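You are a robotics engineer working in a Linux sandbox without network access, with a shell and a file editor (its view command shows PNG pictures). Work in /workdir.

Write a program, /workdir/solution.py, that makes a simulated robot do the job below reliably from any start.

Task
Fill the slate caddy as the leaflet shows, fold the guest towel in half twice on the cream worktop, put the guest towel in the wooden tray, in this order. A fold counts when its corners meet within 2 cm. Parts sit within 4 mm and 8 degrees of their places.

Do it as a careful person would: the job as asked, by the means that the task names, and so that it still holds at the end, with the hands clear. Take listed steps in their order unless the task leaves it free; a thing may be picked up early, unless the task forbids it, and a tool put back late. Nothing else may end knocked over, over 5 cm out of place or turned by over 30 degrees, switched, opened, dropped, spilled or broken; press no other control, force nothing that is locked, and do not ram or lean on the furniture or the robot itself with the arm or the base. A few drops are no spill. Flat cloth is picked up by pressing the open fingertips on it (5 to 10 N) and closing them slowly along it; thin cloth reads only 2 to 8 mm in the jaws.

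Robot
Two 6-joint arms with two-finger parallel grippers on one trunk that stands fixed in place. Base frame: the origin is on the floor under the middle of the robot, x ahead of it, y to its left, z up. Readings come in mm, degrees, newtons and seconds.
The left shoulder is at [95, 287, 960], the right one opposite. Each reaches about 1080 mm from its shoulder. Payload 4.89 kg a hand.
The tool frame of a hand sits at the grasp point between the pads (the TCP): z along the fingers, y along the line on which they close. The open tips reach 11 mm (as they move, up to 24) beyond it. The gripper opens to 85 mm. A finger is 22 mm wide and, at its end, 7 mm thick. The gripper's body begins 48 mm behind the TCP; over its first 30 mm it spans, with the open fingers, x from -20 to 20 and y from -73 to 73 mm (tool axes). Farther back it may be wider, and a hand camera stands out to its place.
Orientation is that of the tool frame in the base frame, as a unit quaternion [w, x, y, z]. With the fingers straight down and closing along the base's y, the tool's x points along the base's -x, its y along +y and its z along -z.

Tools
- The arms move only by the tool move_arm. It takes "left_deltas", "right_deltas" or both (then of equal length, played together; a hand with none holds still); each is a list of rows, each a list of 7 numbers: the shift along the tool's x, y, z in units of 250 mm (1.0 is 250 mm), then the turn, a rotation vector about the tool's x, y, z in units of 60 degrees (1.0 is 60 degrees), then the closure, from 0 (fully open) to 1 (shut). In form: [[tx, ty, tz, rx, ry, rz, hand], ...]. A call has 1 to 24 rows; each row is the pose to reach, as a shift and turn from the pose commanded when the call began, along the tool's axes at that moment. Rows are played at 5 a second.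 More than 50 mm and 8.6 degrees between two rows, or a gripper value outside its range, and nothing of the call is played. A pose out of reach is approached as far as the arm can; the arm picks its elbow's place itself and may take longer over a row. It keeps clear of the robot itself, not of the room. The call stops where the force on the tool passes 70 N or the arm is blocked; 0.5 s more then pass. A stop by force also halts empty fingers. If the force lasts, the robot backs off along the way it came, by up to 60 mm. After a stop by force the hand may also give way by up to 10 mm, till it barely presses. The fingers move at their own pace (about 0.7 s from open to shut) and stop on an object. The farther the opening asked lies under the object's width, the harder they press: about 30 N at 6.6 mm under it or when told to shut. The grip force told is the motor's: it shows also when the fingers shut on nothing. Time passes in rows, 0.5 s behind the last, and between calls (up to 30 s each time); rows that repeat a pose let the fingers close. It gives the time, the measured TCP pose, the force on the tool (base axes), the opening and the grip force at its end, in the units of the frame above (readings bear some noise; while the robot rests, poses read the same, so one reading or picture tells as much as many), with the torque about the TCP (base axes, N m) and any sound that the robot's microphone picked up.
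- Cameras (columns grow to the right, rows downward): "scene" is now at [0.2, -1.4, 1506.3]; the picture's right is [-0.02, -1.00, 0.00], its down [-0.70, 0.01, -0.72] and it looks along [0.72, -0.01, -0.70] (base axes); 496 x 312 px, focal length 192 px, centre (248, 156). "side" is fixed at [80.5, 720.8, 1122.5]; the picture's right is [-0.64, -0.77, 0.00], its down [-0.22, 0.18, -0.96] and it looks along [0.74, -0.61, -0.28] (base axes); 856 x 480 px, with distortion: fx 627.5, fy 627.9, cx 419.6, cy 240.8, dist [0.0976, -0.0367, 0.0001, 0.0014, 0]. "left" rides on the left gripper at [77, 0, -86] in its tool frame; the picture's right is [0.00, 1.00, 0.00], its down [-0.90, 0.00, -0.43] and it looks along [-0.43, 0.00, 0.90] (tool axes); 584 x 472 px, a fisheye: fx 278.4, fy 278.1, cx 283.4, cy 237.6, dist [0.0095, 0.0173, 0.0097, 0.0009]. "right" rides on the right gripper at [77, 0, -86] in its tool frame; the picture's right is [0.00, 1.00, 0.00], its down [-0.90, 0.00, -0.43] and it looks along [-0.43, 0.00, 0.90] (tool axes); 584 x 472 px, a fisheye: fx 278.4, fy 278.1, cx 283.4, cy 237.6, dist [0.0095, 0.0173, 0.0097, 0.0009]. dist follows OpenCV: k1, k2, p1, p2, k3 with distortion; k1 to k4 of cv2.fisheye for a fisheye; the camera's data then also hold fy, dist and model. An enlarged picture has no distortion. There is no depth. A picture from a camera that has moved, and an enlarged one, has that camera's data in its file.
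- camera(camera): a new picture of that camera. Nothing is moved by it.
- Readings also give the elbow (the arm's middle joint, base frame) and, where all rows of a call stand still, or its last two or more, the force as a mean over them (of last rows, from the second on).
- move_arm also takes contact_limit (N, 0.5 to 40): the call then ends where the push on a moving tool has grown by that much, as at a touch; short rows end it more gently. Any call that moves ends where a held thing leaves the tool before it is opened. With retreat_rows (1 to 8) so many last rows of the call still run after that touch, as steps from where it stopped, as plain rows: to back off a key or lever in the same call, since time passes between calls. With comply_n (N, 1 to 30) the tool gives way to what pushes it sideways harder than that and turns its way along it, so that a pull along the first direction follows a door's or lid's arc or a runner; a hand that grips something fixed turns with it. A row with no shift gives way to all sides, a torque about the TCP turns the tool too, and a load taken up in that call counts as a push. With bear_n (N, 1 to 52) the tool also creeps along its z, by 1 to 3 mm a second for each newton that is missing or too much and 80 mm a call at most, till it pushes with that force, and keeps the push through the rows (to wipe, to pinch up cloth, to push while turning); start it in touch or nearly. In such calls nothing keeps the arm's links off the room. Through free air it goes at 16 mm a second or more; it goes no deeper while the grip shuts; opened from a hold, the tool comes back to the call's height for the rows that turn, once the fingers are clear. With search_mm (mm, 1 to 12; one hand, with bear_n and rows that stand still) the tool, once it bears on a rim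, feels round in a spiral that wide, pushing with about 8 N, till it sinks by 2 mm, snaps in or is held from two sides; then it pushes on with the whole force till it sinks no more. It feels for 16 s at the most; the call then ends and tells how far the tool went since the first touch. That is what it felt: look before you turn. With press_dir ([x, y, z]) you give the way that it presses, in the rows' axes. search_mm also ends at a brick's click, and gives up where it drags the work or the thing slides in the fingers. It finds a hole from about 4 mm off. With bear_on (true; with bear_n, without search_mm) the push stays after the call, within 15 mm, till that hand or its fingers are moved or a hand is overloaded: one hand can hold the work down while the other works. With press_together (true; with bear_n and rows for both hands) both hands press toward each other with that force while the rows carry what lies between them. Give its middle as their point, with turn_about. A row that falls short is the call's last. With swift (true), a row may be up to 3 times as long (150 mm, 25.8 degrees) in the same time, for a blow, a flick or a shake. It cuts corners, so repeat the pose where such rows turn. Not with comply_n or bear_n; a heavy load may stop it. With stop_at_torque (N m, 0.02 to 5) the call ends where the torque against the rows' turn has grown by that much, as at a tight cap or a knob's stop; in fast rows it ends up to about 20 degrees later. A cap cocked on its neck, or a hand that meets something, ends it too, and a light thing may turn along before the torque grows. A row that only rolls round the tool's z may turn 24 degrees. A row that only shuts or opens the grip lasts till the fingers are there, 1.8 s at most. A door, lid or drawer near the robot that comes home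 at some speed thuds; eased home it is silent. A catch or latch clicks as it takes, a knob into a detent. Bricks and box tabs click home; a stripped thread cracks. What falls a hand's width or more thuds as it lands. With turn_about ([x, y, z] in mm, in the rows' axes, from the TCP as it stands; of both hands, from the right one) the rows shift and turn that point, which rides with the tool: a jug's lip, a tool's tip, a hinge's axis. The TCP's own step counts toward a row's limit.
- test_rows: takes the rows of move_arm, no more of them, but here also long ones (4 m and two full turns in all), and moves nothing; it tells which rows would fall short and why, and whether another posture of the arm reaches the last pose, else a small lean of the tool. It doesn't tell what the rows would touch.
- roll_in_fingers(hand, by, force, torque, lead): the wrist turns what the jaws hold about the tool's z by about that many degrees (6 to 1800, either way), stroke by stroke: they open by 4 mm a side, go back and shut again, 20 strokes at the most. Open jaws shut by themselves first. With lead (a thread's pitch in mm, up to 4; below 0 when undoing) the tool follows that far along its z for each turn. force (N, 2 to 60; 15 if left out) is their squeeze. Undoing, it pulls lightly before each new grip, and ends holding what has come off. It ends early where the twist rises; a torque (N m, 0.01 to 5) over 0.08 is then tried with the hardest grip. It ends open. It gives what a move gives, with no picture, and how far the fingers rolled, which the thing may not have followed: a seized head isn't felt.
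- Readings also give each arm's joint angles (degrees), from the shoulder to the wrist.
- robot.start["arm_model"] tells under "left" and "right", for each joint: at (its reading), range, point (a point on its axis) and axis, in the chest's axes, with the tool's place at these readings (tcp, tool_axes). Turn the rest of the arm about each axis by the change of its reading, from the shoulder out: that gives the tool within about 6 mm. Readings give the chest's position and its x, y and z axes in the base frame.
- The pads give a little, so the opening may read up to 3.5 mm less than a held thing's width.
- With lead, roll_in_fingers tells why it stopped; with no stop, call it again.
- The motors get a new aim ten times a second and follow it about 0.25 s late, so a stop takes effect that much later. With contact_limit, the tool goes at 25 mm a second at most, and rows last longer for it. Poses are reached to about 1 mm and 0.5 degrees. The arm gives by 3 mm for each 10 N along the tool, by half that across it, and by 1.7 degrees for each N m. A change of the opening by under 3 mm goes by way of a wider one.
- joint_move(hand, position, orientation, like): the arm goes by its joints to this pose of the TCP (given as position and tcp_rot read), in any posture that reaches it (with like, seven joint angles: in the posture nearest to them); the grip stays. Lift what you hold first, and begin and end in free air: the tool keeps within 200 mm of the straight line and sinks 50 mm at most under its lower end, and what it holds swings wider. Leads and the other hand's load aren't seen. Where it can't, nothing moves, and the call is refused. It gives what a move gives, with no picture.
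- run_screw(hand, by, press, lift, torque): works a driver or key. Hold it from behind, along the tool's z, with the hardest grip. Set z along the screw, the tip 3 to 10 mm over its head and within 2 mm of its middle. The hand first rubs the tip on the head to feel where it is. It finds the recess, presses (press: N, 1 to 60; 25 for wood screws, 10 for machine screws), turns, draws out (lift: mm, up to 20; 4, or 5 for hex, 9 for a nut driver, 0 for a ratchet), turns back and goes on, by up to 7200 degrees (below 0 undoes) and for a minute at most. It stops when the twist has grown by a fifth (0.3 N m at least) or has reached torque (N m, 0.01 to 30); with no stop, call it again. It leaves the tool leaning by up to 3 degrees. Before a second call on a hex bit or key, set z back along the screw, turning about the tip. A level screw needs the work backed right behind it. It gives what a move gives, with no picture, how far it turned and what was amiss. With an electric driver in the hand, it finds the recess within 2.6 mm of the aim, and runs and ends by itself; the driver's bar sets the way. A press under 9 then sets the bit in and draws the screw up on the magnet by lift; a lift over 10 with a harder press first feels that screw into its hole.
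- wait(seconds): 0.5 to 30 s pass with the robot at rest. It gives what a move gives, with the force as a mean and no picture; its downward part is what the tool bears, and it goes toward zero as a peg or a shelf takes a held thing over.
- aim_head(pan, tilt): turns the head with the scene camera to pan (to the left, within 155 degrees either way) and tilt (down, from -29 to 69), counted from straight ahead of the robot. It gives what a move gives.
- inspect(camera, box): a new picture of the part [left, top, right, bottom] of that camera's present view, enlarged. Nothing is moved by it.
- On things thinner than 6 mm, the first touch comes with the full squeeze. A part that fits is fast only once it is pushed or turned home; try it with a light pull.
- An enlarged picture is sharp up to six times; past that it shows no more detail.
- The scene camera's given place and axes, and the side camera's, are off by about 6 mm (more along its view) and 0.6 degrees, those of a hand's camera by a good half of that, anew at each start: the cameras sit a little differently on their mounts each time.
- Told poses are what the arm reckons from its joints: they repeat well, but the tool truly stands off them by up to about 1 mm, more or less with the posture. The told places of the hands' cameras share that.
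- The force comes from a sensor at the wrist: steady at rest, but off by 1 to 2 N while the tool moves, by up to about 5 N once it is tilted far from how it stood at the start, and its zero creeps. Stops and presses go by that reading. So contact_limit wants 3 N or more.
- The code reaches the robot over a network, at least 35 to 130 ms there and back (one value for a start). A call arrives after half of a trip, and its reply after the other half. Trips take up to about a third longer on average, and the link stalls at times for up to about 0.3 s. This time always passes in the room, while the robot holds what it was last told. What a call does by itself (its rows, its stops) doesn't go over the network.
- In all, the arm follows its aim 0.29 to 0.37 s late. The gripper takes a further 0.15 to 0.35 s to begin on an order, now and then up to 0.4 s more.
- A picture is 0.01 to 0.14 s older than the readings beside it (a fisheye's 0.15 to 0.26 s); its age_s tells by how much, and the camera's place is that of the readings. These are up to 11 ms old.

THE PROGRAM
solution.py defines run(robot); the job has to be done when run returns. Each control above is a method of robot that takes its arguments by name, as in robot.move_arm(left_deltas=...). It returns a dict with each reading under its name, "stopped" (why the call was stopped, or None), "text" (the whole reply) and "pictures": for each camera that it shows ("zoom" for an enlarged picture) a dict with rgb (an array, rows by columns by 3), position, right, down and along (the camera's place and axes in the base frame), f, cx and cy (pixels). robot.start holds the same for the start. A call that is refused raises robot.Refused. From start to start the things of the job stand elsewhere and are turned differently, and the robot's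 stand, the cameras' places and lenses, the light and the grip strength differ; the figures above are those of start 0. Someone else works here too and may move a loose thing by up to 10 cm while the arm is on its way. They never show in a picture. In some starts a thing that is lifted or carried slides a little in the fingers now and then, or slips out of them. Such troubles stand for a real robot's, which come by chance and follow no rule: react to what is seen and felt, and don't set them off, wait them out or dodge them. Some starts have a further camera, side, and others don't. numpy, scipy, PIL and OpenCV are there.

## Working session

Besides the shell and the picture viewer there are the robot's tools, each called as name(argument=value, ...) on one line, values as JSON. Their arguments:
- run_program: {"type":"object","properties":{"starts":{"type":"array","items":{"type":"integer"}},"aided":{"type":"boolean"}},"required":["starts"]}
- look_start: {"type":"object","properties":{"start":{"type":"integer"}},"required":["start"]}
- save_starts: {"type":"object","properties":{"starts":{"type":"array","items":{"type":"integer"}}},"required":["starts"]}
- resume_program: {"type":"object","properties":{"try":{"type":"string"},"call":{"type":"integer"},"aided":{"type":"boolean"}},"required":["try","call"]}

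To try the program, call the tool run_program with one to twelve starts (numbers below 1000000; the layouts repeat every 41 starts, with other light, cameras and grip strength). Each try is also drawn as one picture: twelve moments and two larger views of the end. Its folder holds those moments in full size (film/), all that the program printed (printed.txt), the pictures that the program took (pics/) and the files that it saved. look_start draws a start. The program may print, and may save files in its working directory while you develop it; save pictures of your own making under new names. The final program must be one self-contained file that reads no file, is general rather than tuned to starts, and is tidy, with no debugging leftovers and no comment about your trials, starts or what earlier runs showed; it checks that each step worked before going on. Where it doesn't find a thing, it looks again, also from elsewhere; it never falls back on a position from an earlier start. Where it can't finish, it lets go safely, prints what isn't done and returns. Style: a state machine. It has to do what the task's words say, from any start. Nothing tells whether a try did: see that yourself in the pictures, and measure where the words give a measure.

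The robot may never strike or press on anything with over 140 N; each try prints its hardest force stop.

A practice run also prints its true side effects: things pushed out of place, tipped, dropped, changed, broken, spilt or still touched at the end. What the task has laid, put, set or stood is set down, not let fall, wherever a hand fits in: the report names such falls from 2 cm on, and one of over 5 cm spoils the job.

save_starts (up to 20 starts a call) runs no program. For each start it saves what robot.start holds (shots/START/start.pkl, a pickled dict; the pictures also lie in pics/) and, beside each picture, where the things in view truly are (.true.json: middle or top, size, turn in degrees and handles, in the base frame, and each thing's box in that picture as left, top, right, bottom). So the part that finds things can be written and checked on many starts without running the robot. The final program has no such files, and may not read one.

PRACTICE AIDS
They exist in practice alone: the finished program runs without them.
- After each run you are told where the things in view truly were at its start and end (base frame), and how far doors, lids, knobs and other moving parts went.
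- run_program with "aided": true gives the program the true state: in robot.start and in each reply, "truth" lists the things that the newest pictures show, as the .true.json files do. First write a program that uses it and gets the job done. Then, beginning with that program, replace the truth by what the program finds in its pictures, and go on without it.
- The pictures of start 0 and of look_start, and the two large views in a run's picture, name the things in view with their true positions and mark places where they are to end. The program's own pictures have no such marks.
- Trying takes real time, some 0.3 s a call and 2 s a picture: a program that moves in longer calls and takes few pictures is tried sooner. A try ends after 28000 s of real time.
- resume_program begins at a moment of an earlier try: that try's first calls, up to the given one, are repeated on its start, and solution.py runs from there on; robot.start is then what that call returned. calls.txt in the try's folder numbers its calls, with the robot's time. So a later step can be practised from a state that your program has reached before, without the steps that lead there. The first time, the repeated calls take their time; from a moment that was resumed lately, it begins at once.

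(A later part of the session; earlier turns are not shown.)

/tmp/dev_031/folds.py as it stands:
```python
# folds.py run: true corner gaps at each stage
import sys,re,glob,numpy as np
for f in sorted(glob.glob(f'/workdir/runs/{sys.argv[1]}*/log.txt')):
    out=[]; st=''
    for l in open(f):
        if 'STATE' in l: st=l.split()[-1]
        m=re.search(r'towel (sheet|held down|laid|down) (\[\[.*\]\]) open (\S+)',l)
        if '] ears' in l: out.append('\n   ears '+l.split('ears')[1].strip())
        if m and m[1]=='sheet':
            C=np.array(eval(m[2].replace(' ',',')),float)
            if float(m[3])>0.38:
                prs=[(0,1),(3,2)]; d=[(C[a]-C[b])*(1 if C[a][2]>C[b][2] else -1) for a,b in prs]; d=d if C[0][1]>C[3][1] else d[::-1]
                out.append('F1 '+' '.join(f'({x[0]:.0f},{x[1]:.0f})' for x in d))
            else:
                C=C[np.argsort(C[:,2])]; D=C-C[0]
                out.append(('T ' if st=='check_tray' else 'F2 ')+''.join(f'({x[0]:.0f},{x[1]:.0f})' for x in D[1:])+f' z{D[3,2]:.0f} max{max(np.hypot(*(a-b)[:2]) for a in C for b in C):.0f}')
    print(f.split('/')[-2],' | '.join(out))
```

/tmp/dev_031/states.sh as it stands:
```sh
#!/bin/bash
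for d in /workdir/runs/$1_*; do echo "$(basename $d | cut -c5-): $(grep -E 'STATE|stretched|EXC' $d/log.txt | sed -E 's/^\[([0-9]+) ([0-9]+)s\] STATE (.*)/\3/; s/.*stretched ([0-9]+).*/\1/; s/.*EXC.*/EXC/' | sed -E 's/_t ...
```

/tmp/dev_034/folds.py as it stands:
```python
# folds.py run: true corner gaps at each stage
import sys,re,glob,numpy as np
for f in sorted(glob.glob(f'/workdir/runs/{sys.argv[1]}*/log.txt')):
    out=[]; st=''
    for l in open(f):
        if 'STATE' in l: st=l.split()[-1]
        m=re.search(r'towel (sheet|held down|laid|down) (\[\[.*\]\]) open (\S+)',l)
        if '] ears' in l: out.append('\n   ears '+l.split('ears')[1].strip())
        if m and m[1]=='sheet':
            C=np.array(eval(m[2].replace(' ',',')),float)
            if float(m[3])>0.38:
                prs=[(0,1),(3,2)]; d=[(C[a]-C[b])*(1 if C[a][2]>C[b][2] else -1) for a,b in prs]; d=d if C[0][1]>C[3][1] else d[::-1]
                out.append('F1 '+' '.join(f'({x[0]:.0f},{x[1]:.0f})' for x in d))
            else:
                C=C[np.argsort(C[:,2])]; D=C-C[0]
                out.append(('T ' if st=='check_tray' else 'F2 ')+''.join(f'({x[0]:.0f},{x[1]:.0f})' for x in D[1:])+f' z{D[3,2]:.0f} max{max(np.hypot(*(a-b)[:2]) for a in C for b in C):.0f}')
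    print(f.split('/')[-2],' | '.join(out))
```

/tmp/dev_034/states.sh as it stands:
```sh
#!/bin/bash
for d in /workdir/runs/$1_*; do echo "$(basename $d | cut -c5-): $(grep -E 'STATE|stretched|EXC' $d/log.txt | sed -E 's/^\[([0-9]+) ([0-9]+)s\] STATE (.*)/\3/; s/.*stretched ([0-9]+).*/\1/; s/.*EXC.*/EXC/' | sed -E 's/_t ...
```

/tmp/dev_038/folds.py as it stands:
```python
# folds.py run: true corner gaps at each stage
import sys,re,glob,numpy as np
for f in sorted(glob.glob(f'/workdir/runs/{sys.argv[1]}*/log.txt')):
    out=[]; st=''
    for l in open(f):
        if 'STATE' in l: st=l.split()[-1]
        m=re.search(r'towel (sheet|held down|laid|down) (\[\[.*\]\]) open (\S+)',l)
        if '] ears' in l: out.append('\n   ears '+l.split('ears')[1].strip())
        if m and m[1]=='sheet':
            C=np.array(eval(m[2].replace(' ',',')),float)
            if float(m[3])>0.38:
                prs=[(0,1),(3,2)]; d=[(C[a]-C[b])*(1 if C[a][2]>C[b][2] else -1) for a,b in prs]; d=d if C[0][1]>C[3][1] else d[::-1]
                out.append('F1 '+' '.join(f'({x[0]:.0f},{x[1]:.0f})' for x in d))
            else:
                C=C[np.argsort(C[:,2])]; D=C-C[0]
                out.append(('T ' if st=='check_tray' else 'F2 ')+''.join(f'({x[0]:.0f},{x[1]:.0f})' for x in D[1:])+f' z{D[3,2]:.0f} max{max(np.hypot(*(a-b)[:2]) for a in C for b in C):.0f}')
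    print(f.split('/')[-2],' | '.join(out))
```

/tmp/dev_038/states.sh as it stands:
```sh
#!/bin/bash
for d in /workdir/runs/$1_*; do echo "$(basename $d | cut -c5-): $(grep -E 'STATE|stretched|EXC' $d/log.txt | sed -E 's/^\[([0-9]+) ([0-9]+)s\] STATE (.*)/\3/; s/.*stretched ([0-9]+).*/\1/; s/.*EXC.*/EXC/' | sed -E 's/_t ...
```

run_program(starts=[15,19,24,27,7,29,30,32,35,36,38,39], aided=true)

```text
start 15: the program ran to its end; ended at 310 s after 197 calls; force stops 0; side effects: none; picture: runs/040_start15/film.png
truly, at the start (base frame, mm): slate caddy middle [812.0, 121.0, 753.0], turned -65.0 degrees; mini shampoo middle [766.0, 257.0, 780.0], turned -122.0 degrees; mini conditioner middle [685.0, 415.0, 780.0], turned -39.0 degrees; mini lotion middle [978.0, 281.0, 780.0], turned 178.0 degrees; mini shower gel middle [640.0, 325.0, 780.0], turned -84.0 degrees; guest soap middle [784.0, 331.0, 770.0], turned 118.0 degrees; dental kit middle [675.0, 260.0, 782.0], turned 166.0 degrees; guest towel middle [769.0, -167.0, 762.0], its own corners [[787.0, -79.0, 743.0], [725.0, -202.0, 743.0], [732.0, -306.0, 757.0], [831.0, -111.0, 744.0]], 26% lying open; cream worktop top [955.0, -100.0, 740.0], turned -90.0 degrees; towel tray top [770.0, -435.0, 746.0], turned -90.0 degrees; wooden tray middle [770.0, -435.0, 751.0], turned -90.0 degrees
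truly, at the end (base frame, mm): slate caddy middle [812.0, 121.0, 753.0], turned -65.0 degrees; mini shampoo middle [751.0, 377.0, 754.0], turned -76.0 degrees; mini conditioner middle [752.0, 91.0, 786.0], turned -59.0 degrees; mini lotion middle [792.0, 111.0, 786.0], turned 172.0 degrees; mini shower gel middle [832.0, 130.0, 786.0], turned -74.0 degrees; guest soap middle [871.0, 148.0, 776.0], turned 115.0 degrees; dental kit middle [912.0, 169.0, 788.0], turned 115.0 degrees; guest towel middle [769.0, -167.0, 762.0], its own corners [[787.0, -79.0, 743.0], [725.0, -202.0, 743.0], [732.0, -306.0, 757.0], [831.0, -111.0, 744.0]], 26% lying open; cream worktop top [955.0, -100.0, 740.0], turned -90.0 degrees; towel tray top [770.0, -435.0, 746.0], turned -90.0 degrees
seek_caddy: stopped in row 15 (left hand): the held thing left the tool; the commanded pose is now the measured one
pick_part: there is no way to take the shampoo
pick_part: there is no way to take the shampoo
pick_part: there is no way to take the shampoo
pick_part: there is no way to take the shampoo
pick_part: there is no way to take the shampoo
pick_part: there is no way to take the shampoo
pick_part: there is no way to take the shampoo
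pick_part: there is no way to take the shampoo
pick_part: there is no way to take the shampoo
pick_part: there is no way to take the shampoo
pick_part: there is no way to take the shampoo
pick_part: there is no way to take the shampoo
Not done: the shampoo is not in the caddy; the towel is not folded twice; the towel is not in the tray.

start 19: the program ran to its end; ended at 442 s after 258 calls; force stops 0; side effects: none; picture: runs/040_start19/film.png
truly, at the start (base frame, mm): slate caddy middle [782.0, 165.0, 753.0], turned -63.0 degrees; mini shampoo middle [778.0, 299.0, 780.0], turned 68.0 degrees; mini conditioner middle [719.0, 425.0, 780.0], turned -32.0 degrees; mini lotion middle [630.0, 358.0, 780.0], turned 93.0 degrees; mini shower gel middle [647.0, 301.0, 780.0], turned 64.0 degrees; guest soap middle [870.0, 310.0, 770.0], turned -108.0 degrees; dental kit middle [769.0, 390.0, 782.0], turned 120.0 degrees; guest towel middle [794.0, -66.0, 761.0], its own corners [[830.0, 19.0, 743.0], [746.0, -90.0, 743.0], [725.0, -178.0, 750.0], [876.0, -23.0, 744.0]], 26% lying open; cream worktop top [955.0, -50.0, 740.0], turned -90.0 degrees; towel tray top [770.0, -385.0, 746.0], turned -90.0 degrees; wooden tray middle [770.0, -385.0, 751.0], turned -90.0 degrees
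truly, at the end (base frame, mm): slate caddy middle [782.0, 165.0, 753.0], turned -63.0 degrees; mini shampoo middle [686.0, 115.0, 786.0], turned 66.0 degrees; mini conditioner middle [724.0, 134.0, 786.0], turned -50.0 degrees; mini lotion middle [763.0, 155.0, 786.0], turned 92.0 degrees; mini shower gel middle [802.0, 175.0, 786.0], turned 107.0 degrees; guest soap middle [841.0, 195.0, 776.0], turned -62.0 degrees; dental kit middle [881.0, 216.0, 788.0], turned 117.0 degrees; guest towel middle [772.0, -369.0, 758.0], its own corners [[668.0, -306.0, 756.0], [670.0, -304.0, 749.0], [663.0, -325.0, 767.0], [676.0, -307.0, 761.0]], 27% lying open; cream worktop top [955.0, -50.0, 740.0], turned -90.0 degrees; towel tray top [770.0, -385.0, 746.0], turned -90.0 degrees

start 24: the program ran to its end; ended at 428 s after 261 calls; force stops 0; side effects: none; picture: runs/040_start24/film.png
truly, at the start (base frame, mm): slate caddy middle [828.0, 96.0, 753.0], turned 80.0 degrees; mini shampoo middle [740.0, 373.0, 780.0], turned -148.0 degrees; mini conditioner middle [709.0, 219.0, 780.0], turned -169.0 degrees; mini lotion middle [810.0, 232.0, 780.0], turned -49.0 degrees; mini shower gel middle [789.0, 477.0, 780.0], turned 165.0 degrees; guest soap middle [896.0, 209.0, 770.0], turned 161.0 degrees; dental kit middle [940.0, 322.0, 782.0], turned -166.0 degrees; guest towel middle [794.0, -116.0, 761.0], its own corners [[830.0, -31.0, 743.0], [746.0, -140.0, 743.0], [725.0, -228.0, 750.0], [876.0, -73.0, 744.0]], 26% lying open; cream worktop top [955.0, -100.0, 740.0], turned -90.0 degrees; towel tray top [770.0, -435.0, 746.0], turned -90.0 degrees; wooden tray middle [770.0, -435.0, 751.0], turned -90.0 degrees
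truly, at the end (base frame, mm): slate caddy middle [828.0, 96.0, 753.0], turned 80.0 degrees; mini shampoo middle [936.0, 77.0, 786.0], turned -157.0 degrees; mini conditioner middle [893.0, 84.0, 786.0], turned -179.0 degrees; mini lotion middle [850.0, 92.0, 786.0], turned -59.0 degrees; mini shower gel middle [807.0, 101.0, 786.0], turned 136.0 degrees; guest soap middle [764.0, 107.0, 776.0], turned 80.0 degrees; dental kit middle [718.0, 115.0, 788.0], turned -100.0 degrees; guest towel middle [772.0, -425.0, 758.0], its own corners [[672.0, -361.0, 755.0], [670.0, -358.0, 749.0], [664.0, -376.0, 767.0], [680.0, -358.0, 761.0]], 26% lying open; cream worktop top [955.0, -100.0, 740.0], turned -90.0 degrees; towel tray top [770.0, -435.0, 746.0], turned -90.0 degrees

start 27: the program ran to its end; ended at 448 s after 265 calls; force stops 0; side effects: none; picture: runs/040_start27/film.png
truly, at the start (base frame, mm): slate caddy middle [800.0, 205.0, 753.0], turned -90.0 degrees; mini shampoo middle [746.0, 324.0, 780.0], turned -166.0 degrees; mini conditioner middle [667.0, 375.0, 780.0], turned -2.0 degrees; mini lotion middle [820.0, 63.0, 780.0], turned 173.0 degrees; mini shower gel middle [656.0, 326.0, 780.0], turned 58.0 degrees; guest soap middle [864.0, 289.0, 770.0], turned -125.0 degrees; dental kit middle [898.0, 353.0, 782.0], turned 147.0 degrees; guest towel middle [839.0, -161.0, 762.0], its own corners [[864.0, -79.0, 743.0], [795.0, -195.0, 743.0], [790.0, -284.0, 749.0], [896.0, -115.0, 745.0]], 25% lying open; cream worktop top [955.0, -100.0, 740.0], turned -90.0 degrees; towel tray top [770.0, -435.0, 746.0], turned -90.0 degrees; wooden tray middle [770.0, -435.0, 751.0], turned -90.0 degrees
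truly, at the end (base frame, mm): slate caddy middle [800.0, 205.0, 753.0], turned -90.0 degrees; mini shampoo middle [691.0, 206.0, 786.0], turned -166.0 degrees; mini conditioner middle [734.0, 206.0, 786.0], turned -17.0 degrees; mini lotion middle [778.0, 205.0, 786.0], turned -172.0 degrees; mini shower gel middle [823.0, 204.0, 786.0], turned 29.0 degrees; guest soap middle [866.0, 204.0, 776.0], turned -90.0 degrees; dental kit middle [911.0, 204.0, 788.0], turned 90.0 degrees; guest towel middle [770.0, -430.0, 759.0], its own corners [[666.0, -365.0, 755.0], [670.0, -361.0, 749.0], [672.0, -375.0, 767.0], [676.0, -362.0, 761.0]], 26% lying open; cream worktop top [955.0, -100.0, 740.0], turned -90.0 degrees; towel tray top [770.0, -435.0, 746.0], turned -90.0 degrees

start 7: the program ran to its end; ended at 470 s after 277 calls; force stops 0; side effects: none; picture: runs/040_start7/film.png
truly, at the start (base frame, mm): slate caddy middle [795.0, 320.0, 753.0], turned -80.0 degrees; mini shampoo middle [960.0, 515.0, 780.0], turned -41.0 degrees; mini conditioner middle [872.0, 189.0, 780.0], turned -74.0 degrees; mini lotion middle [804.0, 540.0, 780.0], turned -41.0 degrees; mini shower gel middle [720.0, 480.0, 780.0], turned -122.0 degrees; guest soap middle [676.0, 423.0, 770.0], turned -172.0 degrees; dental kit middle [829.0, 473.0, 782.0], turned 101.0 degrees; guest towel middle [819.0, 3.0, 762.0], its own corners [[832.0, 89.0, 743.0], [781.0, -35.0, 743.0], [801.0, -138.0, 759.0], [877.0, 63.0, 743.0]], 25% lying open; cream worktop top [955.0, 50.0, 740.0], turned -90.0 degrees; towel tray top [770.0, -285.0, 746.0], turned -90.0 degrees; wooden tray middle [770.0, -285.0, 751.0], turned -90.0 degrees
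truly, at the end (base frame, mm): slate caddy middle [794.0, 320.0, 753.0], turned -80.0 degrees; mini shampoo middle [686.0, 301.0, 786.0], turned -61.0 degrees; mini conditioner middle [730.0, 308.0, 786.0], turned -65.0 degrees; mini lotion middle [773.0, 316.0, 786.0], turned -47.0 degrees; mini shower gel middle [816.0, 324.0, 786.0], turned -127.0 degrees; guest soap middle [858.0, 331.0, 776.0], turned 99.0 degrees; dental kit middle [904.0, 339.0, 788.0], turned 100.0 degrees; guest towel middle [769.0, -282.0, 758.0], its own corners [[667.0, -221.0, 755.0], [668.0, -219.0, 749.0], [661.0, -232.0, 766.0], [672.0, -216.0, 761.0]], 27% lying open; cream worktop top [955.0, 50.0, 740.0], turned -90.0 degrees; towel tray top [770.0, -285.0, 746.0], turned -90.0 degrees

start 29: the program ran to its end; ended at 604 s after 346 calls; force stops 0; side effects: none; picture: runs/040_start29/film.png
truly, at the start (base frame, mm): slate caddy middle [813.0, 102.0, 753.0], turned 89.0 degrees; mini shampoo middle [736.0, 273.0, 780.0], turned -59.0 degrees; mini conditioner middle [812.0, 180.0, 780.0], turned 40.0 degrees; mini lotion middle [735.0, 380.0, 780.0], turned 100.0 degrees; mini shower gel middle [668.0, 431.0, 780.0], turned 96.0 degrees; guest soap middle [904.0, 338.0, 770.0], turned 27.0 degrees; dental kit middle [887.0, 226.0, 782.0], turned 152.0 degrees; guest towel middle [794.0, -116.0, 761.0], its own corners [[830.0, -31.0, 743.0], [746.0, -140.0, 743.0], [725.0, -228.0, 750.0], [876.0, -73.0, 744.0]], 26% lying open; cream worktop top [955.0, -100.0, 740.0], turned -90.0 degrees; towel tray top [770.0, -435.0, 746.0], turned -90.0 degrees; wooden tray middle [770.0, -435.0, 751.0], turned -90.0 degrees
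truly, at the end (base frame, mm): slate caddy middle [812.0, 102.0, 753.0], turned 89.0 degrees; mini shampoo middle [922.0, 100.0, 786.0], turned -75.0 degrees; mini conditioner middle [878.0, 100.0, 786.0], turned 39.0 degrees; mini lotion middle [835.0, 101.0, 786.0], turned 69.0 degrees; mini shower gel middle [791.0, 101.0, 786.0], turned 64.0 degrees; guest soap middle [748.0, 103.0, 776.0], turned 89.0 degrees; dental kit middle [702.0, 104.0, 788.0], turned 89.0 degrees; guest towel middle [769.0, -433.0, 758.0], its own corners [[664.0, -380.0, 769.0], [674.0, -364.0, 761.0], [671.0, -368.0, 755.0], [666.0, -367.0, 749.0]], 27% lying open; cream worktop top [955.0, -100.0, 740.0], turned -90.0 degrees; towel tray top [770.0, -435.0, 746.0], turned -90.0 degrees

start 30: the program ran to its end; ended at 691 s after 382 calls; force stops 0; side effects: none; picture: runs/040_start30/film.png
truly, at the start (base frame, mm): slate caddy middle [816.0, 180.0, 753.0], turned 70.0 degrees; mini shampoo middle [966.0, 303.0, 780.0], turned 111.0 degrees; mini conditioner middle [704.0, 318.0, 780.0], turned -164.0 degrees; mini lotion middle [781.0, 323.0, 780.0], turned -74.0 degrees; mini shower gel middle [831.0, 401.0, 780.0], turned -109.0 degrees; guest soap middle [806.0, 467.0, 770.0], turned -117.0 degrees; dental kit middle [633.0, 349.0, 782.0], turned 15.0 degrees; guest towel middle [758.0, -168.0, 762.0], its own corners [[793.0, -88.0, 743.0], [707.0, -191.0, 743.0], [683.0, -272.0, 748.0], [833.0, -129.0, 744.0]], 26% lying open; cream worktop top [955.0, -100.0, 740.0], turned -90.0 degrees; towel tray top [770.0, -435.0, 746.0], turned -90.0 degrees
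truly, at the end (base frame, mm): slate caddy middle [816.0, 180.0, 753.0], turned 70.0 degrees; mini shampoo middle [920.0, 142.0, 786.0], turned 106.0 degrees; mini conditioner middle [879.0, 157.0, 786.0], turned -169.0 degrees; mini lotion middle [837.0, 173.0, 786.0], turned -79.0 degrees; mini shower gel middle [795.0, 186.0, 786.0], turned -129.0 degrees; guest soap middle [755.0, 203.0, 776.0], turned -110.0 degrees; dental kit middle [712.0, 218.0, 788.0], turned 71.0 degrees; guest towel middle [768.0, -434.0, 758.0], its own corners [[667.0, -377.0, 769.0], [671.0, -365.0, 759.0], [665.0, -369.0, 755.0], [668.0, -370.0, 749.0]], 27% lying open; cream worktop top [955.0, -100.0, 740.0], turned -90.0 degrees; towel tray top [770.0, -435.0, 746.0], turned -90.0 degrees

start 32: the program ran to its end; ended at 445 s after 249 calls; force stops 0; side effects: none; picture: runs/040_start32/film.png
truly, at the start (base frame, mm): slate caddy middle [770.0, 177.0, 753.0], turned -92.0 degrees; mini shampoo middle [716.0, 263.0, 780.0], turned -134.0 degrees; mini conditioner middle [885.0, 283.0, 780.0], turned 155.0 degrees; mini lotion middle [930.0, 103.0, 780.0], turned -143.0 degrees; mini shower gel middle [783.0, 282.0, 780.0], turned -104.0 degrees; guest soap middle [698.0, 401.0, 770.0], turned 64.0 degrees; dental kit middle [790.0, 385.0, 782.0], turned -134.0 degrees; guest towel middle [739.0, -110.0, 761.0], its own corners [[788.0, -34.0, 743.0], [686.0, -124.0, 743.0], [650.0, -208.0, 748.0], [822.0, -82.0, 744.0]], 26% lying open; cream worktop top [955.0, -100.0, 740.0], turned -90.0 degrees; towel tray top [770.0, -435.0, 746.0], turned -90.0 degrees; wooden tray middle [770.0, -435.0, 751.0], turned -90.0 degrees
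truly, at the end (base frame, mm): slate caddy middle [770.0, 177.0, 753.0], turned -92.0 degrees; mini shampoo middle [661.0, 180.0, 786.0], turned -151.0 degrees; mini conditioner middle [705.0, 179.0, 786.0], turned 133.0 degrees; mini lotion middle [749.0, 177.0, 786.0], turned -129.0 degrees; mini shower gel middle [793.0, 177.0, 786.0], turned -105.0 degrees; guest soap middle [835.0, 175.0, 776.0], turned 88.0 degrees; dental kit middle [881.0, 174.0, 788.0], turned -92.0 degrees; guest towel middle [770.0, -433.0, 758.0], its own corners [[671.0, -371.0, 755.0], [669.0, -368.0, 749.0], [664.0, -383.0, 766.0], [672.0, -368.0, 761.0]], 26% lying open; cream worktop top [955.0, -100.0, 740.0], turned -90.0 degrees; towel tray top [770.0, -435.0, 746.0], turned -90.0 degrees

start 35: the program ran to its end; ended at 295 s after 189 calls; force stops 0; side effects: none; picture: runs/040_start35/film.png
truly, at the start (base frame, mm): slate caddy middle [770.0, 275.0, 753.0], turned -90.0 degrees; mini shampoo middle [759.0, 347.0, 780.0], turned 3.0 degrees; mini conditioner middle [737.0, 428.0, 780.0], turned -171.0 degrees; mini lotion middle [740.0, 485.0, 780.0], turned 6.0 degrees; mini shower gel middle [802.0, 210.0, 780.0], turned -65.0 degrees; guest soap middle [782.0, 135.0, 770.0], turned 1.0 degrees; dental kit middle [894.0, 336.0, 782.0], turned -96.0 degrees; guest towel middle [777.0, -33.0, 763.0], its own corners [[789.0, 52.0, 743.0], [739.0, -72.0, 743.0], [757.0, -175.0, 756.0], [833.0, 28.0, 744.0]], 25% lying open; cream worktop top [955.0, 0.0, 740.0], turned -90.0 degrees; towel tray top [770.0, -335.0, 746.0], turned -90.0 degrees; wooden tray middle [770.0, -335.0, 751.0], turned -90.0 degrees
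truly, at the end (base frame, mm): slate caddy middle [770.0, 275.0, 753.0], turned -90.0 degrees; mini shampoo middle [803.0, 340.0, 754.0], turned 97.0 degrees; mini conditioner middle [705.0, 275.0, 786.0], turned 174.0 degrees; mini lotion middle [749.0, 274.0, 786.0], turned -39.0 degrees; mini shower gel middle [793.0, 275.0, 786.0], turned -56.0 degrees; guest soap middle [835.0, 275.0, 776.0], turned 90.0 degrees; dental kit middle [882.0, 275.0, 788.0], turned -90.0 degrees; guest towel middle [777.0, -33.0, 763.0], its own corners [[789.0, 52.0, 743.0], [739.0, -72.0, 743.0], [757.0, -175.0, 756.0], [833.0, 28.0, 744.0]], 25% lying open; cream worktop top [955.0, 0.0, 740.0], turned -90.0 degrees; towel tray top [770.0, -335.0, 746.0], turned -90.0 degrees
carry_part: stopped in row 7 (left hand): the held thing left the tool; the commanded pose is now the measured one
pick_part: there is no way to take the shampoo
pick_part: there is no way to take the shampoo
pick_part: there is no way to take the shampoo
pick_part: there is no way to take the shampoo
pick_part: there is no way to take the shampoo
pick_part: there is no way to take the shampoo
pick_part: there is no way to take the shampoo
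pick_part: there is no way to take the shampoo
pick_part: there is no way to take the shampoo
pick_part: there is no way to take the shampoo
pick_part: there is no way to take the shampoo
pick_part: there is no way to take the shampoo
Not done: the shampoo is not in the caddy; the towel is not folded twice; the towel is not in the tray.

start 36: the program ran to its end; ended at 249 s after 147 calls; force stops 0; side effects: none; picture: runs/040_start36/film.png
truly, at the start (base frame, mm): slate caddy middle [773.0, 243.0, 753.0], turned 92.0 degrees; mini shampoo middle [717.0, 436.0, 780.0], turned 140.0 degrees; mini conditioner middle [743.0, 522.0, 780.0], turned 175.0 degrees; mini lotion middle [814.0, 436.0, 780.0], turned -38.0 degrees; mini shower gel middle [761.0, 612.0, 780.0], turned -86.0 degrees; guest soap middle [927.0, 340.0, 770.0], turned -162.0 degrees; dental kit middle [963.0, 547.0, 782.0], turned 5.0 degrees; guest towel middle [759.0, 0.0, 761.0], its own corners [[821.0, 61.0, 743.0], [706.0, -6.0, 743.0], [659.0, -82.0, 746.0], [856.0, 8.0, 743.0]], 26% lying open; cream worktop top [955.0, 50.0, 740.0], turned -90.0 degrees; towel tray top [770.0, -285.0, 746.0], turned -90.0 degrees; wooden tray middle [770.0, -285.0, 751.0], turned -90.0 degrees
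truly, at the end (base frame, mm): slate caddy middle [772.0, 243.0, 753.0], turned 92.0 degrees; mini shampoo middle [717.0, 436.0, 780.0], turned 140.0 degrees; mini conditioner middle [743.0, 522.0, 780.0], turned 175.0 degrees; mini lotion middle [814.0, 436.0, 780.0], turned -38.0 degrees; mini shower gel middle [780.0, 644.0, 754.0], turned -14.0 degrees; guest soap middle [706.0, 241.0, 776.0], turned -88.0 degrees; dental kit middle [661.0, 239.0, 788.0], turned -88.0 degrees; guest towel middle [759.0, 0.0, 761.0], its own corners [[821.0, 61.0, 743.0], [706.0, -6.0, 743.0], [659.0, -82.0, 746.0], [856.0, 8.0, 743.0]], 26% lying open; cream worktop top [955.0, 50.0, 740.0], turned -90.0 degrees; towel tray top [770.0, -285.0, 746.0], turned -90.0 degrees
carry_part: stopped in row 8 (left hand): the held thing left the tool; the commanded pose is now the measured one
pick_part: there is no way to take the shower gel
pick_part: there is no way to take the shower gel
pick_part: there is no way to take the shower gel
pick_part: there is no way to take the shower gel
pick_part: there is no way to take the shower gel
pick_part: there is no way to take the shower gel
pick_part: there is no way to take the shower gel
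pick_part: there is no way to take the shower gel
pick_part: there is no way to take the shower gel
pick_part: there is no way to take the shower gel
pick_part: there is no way to take the shower gel
pick_part: there is no way to take the shower gel
Not done: the shower gel is not in the caddy; the lotion is not in the caddy; the conditioner is not in the caddy; the shampoo is not in the caddy; the towel is not folded twice; the towel is not in the tray.

start 38: the program ran to its end; ended at 449 s after 267 calls; force stops 0; side effects: none; picture: runs/040_start38/film.png
truly, at the start (base frame, mm): slate caddy middle [789.0, 105.0, 753.0], turned -78.0 degrees; mini shampoo middle [708.0, 424.0, 780.0], turned -170.0 degrees; mini conditioner middle [961.0, 248.0, 780.0], turned -119.0 degrees; mini lotion middle [636.0, 421.0, 780.0], turned 137.0 degrees; mini shower gel middle [624.0, 243.0, 780.0], turned -99.0 degrees; guest soap middle [957.0, 341.0, 770.0], turned 125.0 degrees; dental kit middle [779.0, 358.0, 782.0], turned 59.0 degrees; guest towel middle [771.0, -101.0, 761.0], its own corners [[840.0, -42.0, 743.0], [719.0, -101.0, 743.0], [663.0, -173.0, 748.0], [870.0, -101.0, 743.0]], 26% lying open; cream worktop top [955.0, -100.0, 740.0], turned -90.0 degrees; towel tray top [770.0, -435.0, 746.0], turned -90.0 degrees
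truly, at the end (base frame, mm): slate caddy middle [789.0, 105.0, 753.0], turned -78.0 degrees; mini shampoo middle [682.0, 82.0, 786.0], turned 157.0 degrees; mini conditioner middle [724.0, 92.0, 786.0], turned -136.0 degrees; mini lotion middle [768.0, 101.0, 786.0], turned 105.0 degrees; mini shower gel middle [811.0, 110.0, 786.0], turned -102.0 degrees; guest soap middle [853.0, 119.0, 776.0], turned 103.0 degrees; dental kit middle [897.0, 129.0, 788.0], turned 102.0 degrees; guest towel middle [772.0, -428.0, 758.0], its own corners [[665.0, -373.0, 754.0], [668.0, -368.0, 749.0], [667.0, -379.0, 767.0], [673.0, -365.0, 761.0]], 26% lying open; cream worktop top [955.0, -100.0, 740.0], turned -90.0 degrees; towel tray top [770.0, -435.0, 746.0], turned -90.0 degrees

start 39: the program ran to its end; ended at 419 s after 255 calls; force stops 0; side effects: none; picture: runs/040_start39/film.png
truly, at the start (base frame, mm): slate caddy middle [811.0, 86.0, 753.0], turned 81.0 degrees; mini shampoo middle [791.0, 177.0, 780.0], turned 51.0 degrees; mini conditioner middle [713.0, 252.0, 780.0], turned 41.0 degrees; mini lotion middle [757.0, 340.0, 780.0], turned 101.0 degrees; mini shower gel middle [821.0, 318.0, 780.0], turned 74.0 degrees; guest soap middle [879.0, 252.0, 770.0], turned 104.0 degrees; dental kit middle [919.0, 172.0, 782.0], turned 95.0 degrees; guest towel middle [794.0, -116.0, 761.0], its own corners [[830.0, -31.0, 743.0], [746.0, -140.0, 743.0], [725.0, -228.0, 750.0], [876.0, -73.0, 744.0]], 26% lying open; cream worktop top [955.0, -100.0, 740.0], turned -90.0 degrees; towel tray top [770.0, -435.0, 746.0], turned -90.0 degrees; wooden tray middle [770.0, -435.0, 751.0], turned -90.0 degrees
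truly, at the end (base frame, mm): slate caddy middle [810.0, 86.0, 753.0], turned 81.0 degrees; mini shampoo middle [919.0, 68.0, 786.0], turned 57.0 degrees; mini conditioner middle [875.0, 75.0, 786.0], turned 32.0 degrees; mini lotion middle [832.0, 83.0, 786.0], turned 92.0 degrees; mini shower gel middle [789.0, 88.0, 786.0], turned 65.0 degrees; guest soap middle [745.0, 96.0, 776.0], turned 82.0 degrees; dental kit middle [699.0, 102.0, 788.0], turned 81.0 degrees; guest towel middle [770.0, -422.0, 758.0], its own corners [[668.0, -359.0, 755.0], [666.0, -358.0, 749.0], [661.0, -378.0, 766.0], [675.0, -362.0, 761.0]], 27% lying open; cream worktop top [955.0, -100.0, 740.0], turned -90.0 degrees; towel tray top [770.0, -435.0, 746.0], turned -90.0 degrees
```

```bash
cd /workdir; dev/states.sh 040 | sed -E 's/(choose_part|pick_part|carry_part|insert_part|release_part) //g'; python3 dev/folds.py 040; for s in 15 35 36; do echo == $s; grep -vE "^ |cal |coarse" runs/040_start$s/log.txt | awk '/STOP/{f=1} {b[NR]=$0} f&&!d{for(i=NR-14;i<NR;i++)print b[i]; d=1} f{print; if(++n>18) exit}' | cut -c1-200; done
```

```text
start15:  seek_caddy seek_caddy EXC recover recover_part take_stock EXC recover recover_part take_stock EXC recover recover_part take_stock EXC recover recover_part take_stock EXC recover recover_part take_stock EXC recover recover_part take_stock EXC recover recover_part take_stock EXC recover recover_part take_stock EXC recover recover_part take_stock EXC recover recover_part take_stock EXC recover recover_part take_stock EXC recover recover_part take_stock EXC recover 
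start19:  check_caddy examine pick seek take untwist 256 examine slide_hem clamp_hem st 258 lay F1 chk slide chk F2 chk stow carry lay_in_tray check_tray check_caddy 
start24:  check_caddy examine pick seek take untwist 258 examine slide_hem clamp_hem st 259 lay F1 chk slide chk F2 chk stow carry lay_in_tray check_tray check_caddy 
start27:  check_caddy examine pick seek take untwist 255 224 examine slide_hem clamp_hem st 256 lay F1 chk slide chk F2 chk stow carry lay_in_tray check_tray check_caddy 
start29:  check_caddy examine pick seek drop examine pick seek take untwist 255 242 222 241 examine slide_hem clamp_hem st 254 lay F1 chk slide chk F2 chk stow carry lay_in_tray check_tray check_caddy 
start30:  check_caddy examine pick seek take untwist 257 examine slide_hem clamp_hem st 258 lay F1 chk slide chk F2 chk fold_anew pull_out drop examine pick seek take untwist 247 examine slide_hem clamp_hem st 265 lay F1 chk slide chk F2 chk stow carry lay_in_tray check_tray check_caddy 
start32:  check_caddy examine pick seek take untwist 253 examine slide_hem clamp_hem st 259 lay F1 chk slide chk F2 chk stow carry lay_in_tray check_tray check_caddy 
start35:  EXC recover recover_part take_stock EXC recover recover_part take_stock EXC recover recover_part take_stock EXC recover recover_part take_stock EXC recover recover_part take_stock EXC recover recover_part take_stock EXC recover recover_part take_stock EXC recover recover_part take_stock EXC recover recover_part take_stock EXC recover recover_part take_stock EXC recover recover_part take_stock EXC recover recover_part take_stock EXC recover 
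start36:  EXC recover recover_part take_stock EXC recover recover_part take_stock EXC recover recover_part take_stock EXC recover recover_part take_stock EXC recover recover_part take_stock EXC recover recover_part take_stock EXC recover recover_part take_stock EXC recover recover_part take_stock EXC recover recover_part take_stock EXC recover recover_part take_stock EXC recover recover_part take_stock EXC recover recover_part take_stock EXC recover 
start38:  seek_caddy check_caddy examine pick seek take untwist 254 examine slide_hem slide_hem clamp_hem st 258 lay F1 chk slide chk F2 chk stow carry lay_in_tray check_tray check_caddy 
start39:  check_caddy examine pick seek take untwist 256 examine slide_hem clamp_hem st 256 lay F1 chk slide chk F2 chk stow carry lay_in_tray check_tray check_caddy 
start7:  recover_part take_stock check_caddy examine pick seek take untwist 237 examine slide_hem clamp_hem st 258 lay F1 chk slide chk F2 chk stow carry lay_in_tray check_tray check_caddy 
040_start15 
040_start19 F1 (-3,-2) (2,0) | F1 (-3,-2) (0,0) | F2 (-3,-2)(7,-2)(0,-5) z23 max10 | T (-2,-2)(6,-3)(-7,-21) z18 max22
040_start24 F1 (0,-2) (0,1) | F1 (0,-2) (0,1) | F2 (0,-2)(8,1)(2,-7) z21 max10 | T (2,-3)(10,0)(-6,-18) z18 max24
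040_start27 F1 (-6,-5) (0,-1) | F1 (-6,-4) (0,-1) | F2 (-5,-5)(5,-3)(3,-12) z21 max12 | T (-4,-4)(6,-1)(2,-14) z18 max14
040_start29 F1 (2,-1) (-0,-0) | F1 (1,-1) (-4,1) | F2 (1,-1)(4,2)(-2,-10) z25 max13 | T (5,-1)(8,3)(-2,-13) z20 max19
040_start30 F1 (-1,-3) (1,1) | F1 (-1,-3) (0,1) | F2 (-1,-2)(5,0)(-1,-9) z23 max11 | F1 (-3,1) (-3,4) | F1 (-3,2) (-4,4) | F2 (-3,2)(1,5)(-3,-6) z22 max12 | T (-3,1)(3,5)(-1,-7) z20 max13
040_start32 F1 (2,-1) (-1,4) | F1 (1,0) (-2,4) | F2 (1,0)(4,3)(-2,-6) z23 max11 | T (2,-3)(3,0)(-5,-15) z17 max17
040_start35 
040_start36 
040_start38 F1 (-3,-1) (0,1) | F1 (-3,-1) (0,2) | F2 (-4,-1)(3,3)(0,-6) z22 max9 | T (-3,-5)(5,3)(-1,-11) z18 max15
040_start39 F1 (-1,-1) (-1,2) | F1 (-1,-1) (-1,2) | F2 (-1,-1)(7,-3)(3,-7) z24 max8 | T (2,-1)(9,-4)(-5,-20) z17 max21
040_start7 F1 (-2,0) (0,5) | F1 (-3,0) (0,5) | F2 (-2,0)(0,5)(-7,-4) z21 max11 | T (-1,-2)(4,3)(-7,-13) z17 max19
== 15
[110 172s] STATE insert_part
[111 172s]  in hand [-0.37 0.01 -0.00 -0.03] 0.91 2.46 err e[-0.59 0.21 0.40] TILT1
[111 172s]  caddy 0.93 moved 0.31 e[0.07 -1.24 0.00] y0.1
[113 174s]  in hand [-0.23 0.10 -0.00 0.08] 0.96 2.52 err e[-0.55 0.02 0.40] TILT1
[113 174s]  caddy 0.88 moved 0.08 e[0.14 -1.24 0.00] y0.1
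[113 174s] STATE seek_caddy
[117 179s] track caddy 1.00 e[0.72 -0.85 0.00] y0.3
[117 179s] STATE carry_part
[118 183s] STATE insert_part
[119 183s]  in hand [0.51 -0.07 -4.96 0.36] 0.92 2.51 err e[-0.52 0.20 -1.46]
[119 183s]  caddy 0.95 moved 1.02 e[-0.13 -1.41 0.00] y0.1
[121 185s]  in hand [0.00 0.04 0.00 0.14] 0.95 2.56 err e[0.35 0.28 -1.76] TILT1
[121 185s]  caddy 0.88 moved 0.23 e[-0.09 -1.18 0.00] y0.2
[121 185s] STATE seek_caddy
[122 189s]   STOP stopped in row 15 (left hand): the held thing left the tool; the commanded pose is now the measured one
[122 189s] EXC Traceback (most recent call last):
<run_path>.Trouble: stopped in row 15 (left hand): the held thing left the tool; the commanded pose is now the measured one

[122 189s] STATE recover
[122 189s] STATE recover_part
[123 190s] RECOVER 0.00 e[-38.7 -303.7 66.2] TILT90
[124 191s] STATE take_stock
[128 195s] track caddy 0.99 e[0.86 -0.82 0.00] y0.3
[128 195s]  part shampoo 0.88 e[-2.57 -1.76 -0.80] TILT90 lying
[128 195s] STATE choose_part
[128 195s] STATE pick_part
[128 195s] via spot [740.3 245.0 740.0]
[128 195s] EXC cent call last):
<run_path>.Trouble: there is no way to take the shampoo

[128 195s] STATE recover
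[128 195s] STATE recover_part
[129 202s] RECOVER 0.00 e[-2.57 -1.76 -0.80] TILT90 lying
== 35
[99 158s]  caddy 1.00 moved 0.08 e[0.13 -0.64 0.00] y-0.1
[101 160s]  in hand [0.25 -0.02 -0.00 0.25] 0.96 2.65 err e[-0.39 -0.60 -1.00] TILT1
[101 160s]  caddy 1.00 moved 0.24 e[-0.07 -0.78 0.00] y-0.1
[103 163s] down [-0.57 -0.07 0.20] [0.20 0.30 1.00] e[-0.62 -0.70 -0.80] TILT1
[103 163s] STATE release_part
[107 167s]  caddy 1.00 moved 0.33 e[0.26 -0.75 0.00] y-0.1
[107 167s]  seated? conditioner [0.05 0.01 1.16 0.01 -0.05] 0.94 0.82 0.65 e[-0.73 -0.68 1.16]
[107 167s] STATE choose_part
[107 167s] STATE pick_part
[107 167s] plan shampoo 0.00 lean [0.00 0.00] yaw 0.00
[109 170s] hover 0.95 moved 1.60 e[-0.43 -0.46 0.00]
[109 170s] plan shampoo 0.00 lean [0.00 0.00] yaw 0.00
[112 176s] closed 28.0 [-0.30 0.00 0.30] off [-0.17 -0.14 0.20] e[-0.43 -0.46 -1.00]
[113 177s] STATE carry_part
[114 179s]   STOP stopped in row 7 (left hand): the held thing left the tool; the commanded pose is now the measured one
[114 179s] EXC Traceback (most recent call last):
<run_path>.Trouble: stopped in row 7 (left hand): the held thing left the tool; the commanded pose is now the measured one

[114 179s] STATE recover
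[114 179s] STATE recover_part
[115 181s] RECOVER 0.00 e[-44.4 6.54 26.0] TILT90
[116 182s] STATE take_stock
[120 186s] track caddy 1.00 e[2.30 -0.38 0.00] y0.1
[120 186s]  part shampoo 0.91 e[2.22 -0.44 -0.80] TILT90 lying
[120 186s] STATE choose_part
[120 186s] STATE pick_part
[120 186s] via spot [741.2 425.0 740.0]
[120 186s] EXC cent call last):
<run_path>.Trouble: there is no way to take the shampoo

[120 186s] STATE recover
[120 186s] STATE recover_part
[121 193s] RECOVER 0.00 e[2.22 -0.44 -0.80] TILT90 lying
== 36
[23 31s] plan dental kit 1.26 lean [4.96 0.64] yaw 7.39
[25 43s] hover 0.95 moved 1.32 e[0.85 -0.93 0.50] y-0.1
[25 43s] via spot [665.5 665.0 740.0]
[25 43s] plan dental kit 1.26 lean [4.98 0.43] yaw 4.94
[28 50s] closed 17.6 [0.50 0.20 1.10] off [0.15 -0.57 0.90] e[0.85 0.07 0.50] y-0.1
[29 52s] STATE carry_part
[30 56s] STATE insert_part
[31 56s]  in hand [2.03 -0.57 -2.76 1.91] 0.95 2.64 err e[-0.78 -2.75 -2.42] y0.1
[31 56s]  caddy 1.00 moved 0.69 e[-0.37 -0.41 0.00] y-0.2
[33 58s]  in hand [0.39 0.06 -0.00 0.25] 1.00 2.81 err e[-0.53 -2.64 -1.67] y-0.5 TILT1
[33 58s]  caddy 1.00 moved 0.32 e[-0.08 -0.28 0.00] y-0.2
[35 61s] down [-0.16 -0.03 18.0] [-0.30 0.30 1.60] e[-0.23 -2.83 -2.46] y-0.4 TILT2
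[36 61s]  in hand [-0.81 -0.03 -0.00 -1.87] 1.00 2.83 err e[-0.27 -2.50 -0.74] y-0.4 TILT2
[36 61s]  caddy 1.00 moved 0.43 e[-0.05 -0.71 0.00] y-0.2
[40 71s]   STOP stopped in row 3 (left hand): it sank and bears again, or is held from two sides; the commanded pose is now the measured one
[40 71s] down [-1.23 -2.20 -0.60] [-0.80 0.90 1.90] e[-0.36 -2.42 -0.10] y-0.5
[40 71s] STATE release_part
[44 75s]  caddy 1.00 moved 0.92 e[0.02 -0.73 0.00] y-0.1
[44 75s]  seated? dental kit [-0.07 0.01 0.05 -0.40 -0.07] 0.93 0.86 0.97 e[-0.04 -0.17 0.55] y-0.1
[44 75s] STATE choose_part
[44 75s] STATE pick_part
[44 75s] plan soap 0.55 lean [0.00 0.00] yaw -70.5
[46 79s] hover 0.93 moved 0.63 e[0.24 -1.22 0.00] y0.5
[46 79s] plan soap 0.57 lean [0.00 0.00] yaw -71.5
[49 85s] closed 46.0 [-0.30 -0.10 0.20] off [0.06 -0.38 0.10] e[0.24 -1.22 0.00] y0.5
[50 87s] STATE carry_part
[51 91s] STATE insert_part
[52 91s]  in hand [1.71 0.03 -0.00 1.31] 0.81 2.32 err e[1.33 -1.18 -0.74] y-0.2
[52 91s]  caddy 1.00 moved 0.38 e[0.30 -0.98 0.00] y-0.0
[54 93s]  in hand [-1.03 -0.02 -0.00 1.59] 0.95 2.60 err e[0.18 -1.06 -0.61] y-0.2 TILT2
[54 93s]  caddy 1.00 moved 0.24 e[0.05 -1.00 0.00] y-0.1
[56 96s] down [-0.14 -0.11 19.4] [0.30 0.50 1.40] e[-0.03 -0.18 0.40] y-0.2 TILT3
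[57 96s]  in hand [-1.44 0.01 -0.00 -6.60] 0.95 2.81 err e[1.03 -0.13 0.76] y-0.2 TILT3
```

```bash
cd /workdir; cat dev/tags.py; for s in 19 24 39 38; do echo == $s; grep -E "towel (down|in|top|sheet)|clamped c|\] (clamp|in|down) " runs/040_start$s/log.txt | tail -11 | cut -c1-170; done; dev/py dev/tags.py '040_start[12][49]' down,sheet2,in 4 480
```

```text
# tags.py run[,run..] tag[,tag..] cols width [crop]: montage of kept views
from vv import *
ims=[]; cols,w=int(sys.argv[3]),int(sys.argv[4]); crop=float(sys.argv[5]) if len(sys.argv)>5 else 1
for r in sys.argv[1].split(','):
  for dd in sorted(glob.glob(f'/workdir/runs/{r}')):
    for f in sorted(glob.glob(dd+'/v*.pkl')):
        d=pickle.load(open(f,'rb'))
        if d['tag'] in sys.argv[2].split(','):
            im=d['view']['rgb']; m=int(im.shape[1]*(1-crop)/2); im=im[:,m:im.shape[1]-m]
            im=cv2.resize(im,(w,int(w*312/496/crop)),interpolation=cv2.INTER_CUBIC); im=np.clip(im*(215/np.percentile(im,95)),0,255).astype(np.uint8)
            cv2.putText(im,dd.split('start')[-1]+' '+d['tag'],(3,14),0,0.5,(255,0,0),1,cv2.LINE_AA); ims.append(im)
ims+=[ims[0]*0]*(-len(ims)%cols)
cv2.imwrite('/workdir/out/m.png',np.vstack([np.hstack(ims[i:i+cols]) for i in range(0,len(ims),cols)])[...,::-1]); print(len(ims))
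== 19
[220 369s] clamped c3[-7 1 7]
[224 377s]     towel top [[572 25 744] [575 27 737] [577 -113 863] [576 -111 859]] open 0.32 top 863.0
[225 381s] down l [574, 20, 765] F[0.9, -3.9, 3.5] w4.1 r [740, -40, 791] F[-2.3, 0.3, 0.6] w3.1
[226 381s]     towel down [[573 26 741] [576 28 736] [581 31 766] [581 22 764]] open 0.26 top 786.0
[236 401s]     towel sheet [[572 24 746] [575 26 738] [575 21 761] [582 24 756]] open 0.27 top 782.0
[241 414s] clamp l [299, 739, 1062] F[0.8, -0.9, -0.4] w22.1 r [568, 7, 750] F[-1.0, -3.8, -2.0] w8.2
[241 414s] clamped c2[-14 -3 9]
[246 429s] in l [299, 739, 1062] F[0.3, -0.6, -0.2] w22.1 r [668, -334, 794] F[-2.1, -3.6, -3.7] w8.2
[247 429s]     towel in [[674 -317 791] [676 -315 789] [677 -320 794] [684 -317 791]] open 0.25 top 798.0
[254 439s]     towel sheet [[668 -306 756] [670 -304 749] [663 -325 767] [676 -307 761]] open 0.27 top 781.0
[254 439s] in tray 148.9 231.7 1.00
== 24
[223 355s] clamped c2[-8 0 7]
[227 362s]     towel top [[575 -23 746] [576 -20 739] [577 -161 866] [577 -159 861]] open 0.33 top 866.0
[228 366s] down l [576, -27, 767] F[2.9, 1.2, -2.2] w4.8 r [738, -89, 791] F[-1.7, 1.4, 1.1] w3.7
[229 366s]     towel down [[576 -21 748] [576 -19 739] [582 -13 768] [582 -23 766]] open 0.26 top 785.0
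[239 385s]     towel sheet [[578 -20 748] [578 -18 740] [580 -25 761] [586 -17 755]] open 0.26 top 788.0
[244 397s] clamp l [302, 741, 1060] F[-0.3, -0.1, -0.3] w21.5 r [567, -37, 751] F[0.1, 2.8, 1.4] w9.2
[244 397s] clamped c2[-12 -2 13]
[249 412s] in l [302, 741, 1060] F[0.2, -0.4, -0.8] w21.5 r [668, -384, 793] F[-0.5, 3.0, 0.2] w8.9
[250 412s]     towel in [[679 -368 790] [679 -365 787] [681 -373 793] [687 -365 790]] open 0.25 top 798.0
[257 426s]     towel sheet [[672 -361 755] [670 -358 749] [664 -376 767] [680 -358 761]] open 0.26 top 787.0
[257 426s] in tray 147.3 240.0 1.00
== 39
[217 348s] clamped c3[-6 1 4]
[221 356s]     towel top [[576 -22 744] [577 -21 739] [579 -161 863] [576 -158 858]] open 0.33 top 863.0
[222 360s] down l [578, -30, 766] F[3.2, -3.8, 3.9] w4.8 r [740, -89, 792] F[-0.7, 1.2, 1.9] w3.2
[223 360s]     towel down [[576 -21 744] [578 -20 737] [585 -20 766] [582 -28 764]] open 0.26 top 785.0
[233 379s]     towel sheet [[573 -23 745] [574 -22 738] [577 -29 762] [581 -25 755]] open 0.27 top 790.0
[238 392s] clamp l [301, 741, 1061] F[0.0, -0.1, 0.3] w22.4 r [567, -41, 750] F[0.5, 0.6, 6.1] w8.5
[238 392s] clamped c2[-12 -2 11]
[243 406s] in l [302, 741, 1061] F[-0.2, 0.0, 0.3] w22.4 r [667, -385, 793] F[0.2, 1.0, 3.6] w8.5
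[244 406s]     towel in [[676 -367 791] [675 -366 788] [679 -373 793] [684 -369 791]] open 0.25 top 799.0
[251 416s]     towel sheet [[668 -359 755] [666 -358 749] [661 -378 766] [675 -362 761]] open 0.27 top 785.0
[251 416s] in tray 149.1 235.6 1.00
== 38
[229 378s] clamped c3[-8 0 5]
[233 386s]     towel top [[575 -25 744] [579 -24 739] [578 -161 866] [576 -158 860]] open 0.31 top 866.0
[234 390s] down l [579, -30, 766] F[-0.8, -5.4, -1.8] w4.9 r [744, -91, 791] F[-0.4, 0.4, 2.0] w4.9
[235 390s]     towel down [[575 -25 743] [579 -24 737] [586 -15 766] [584 -26 764]] open 0.26 top 780.0
[245 409s]     towel sheet [[573 -25 745] [577 -24 739] [577 -30 761] [580 -21 754]] open 0.27 top 772.0
[250 422s] clamp l [300, 740, 1060] F[0.1, -0.5, 0.0] w22.0 r [568, -35, 750] F[-1.0, -0.8, 2.0] w8.5
[250 422s] clamped c2[-5 -3 9]
[255 437s] in l [300, 740, 1060] F[-0.3, 0.2, 0.0] w22.0 r [669, -384, 793] F[-0.6, -0.9, 1.4] w8.5
[256 437s]     towel in [[674 -374 791] [678 -373 789] [679 -379 794] [684 -369 791]] open 0.25 top 804.0
[263 447s]     towel sheet [[665 -373 754] [668 -368 749] [667 -379 767] [673 -365 761]] open 0.26 top 782.0
[263 447s] in tray 144.4 234.8 1.00
12
```

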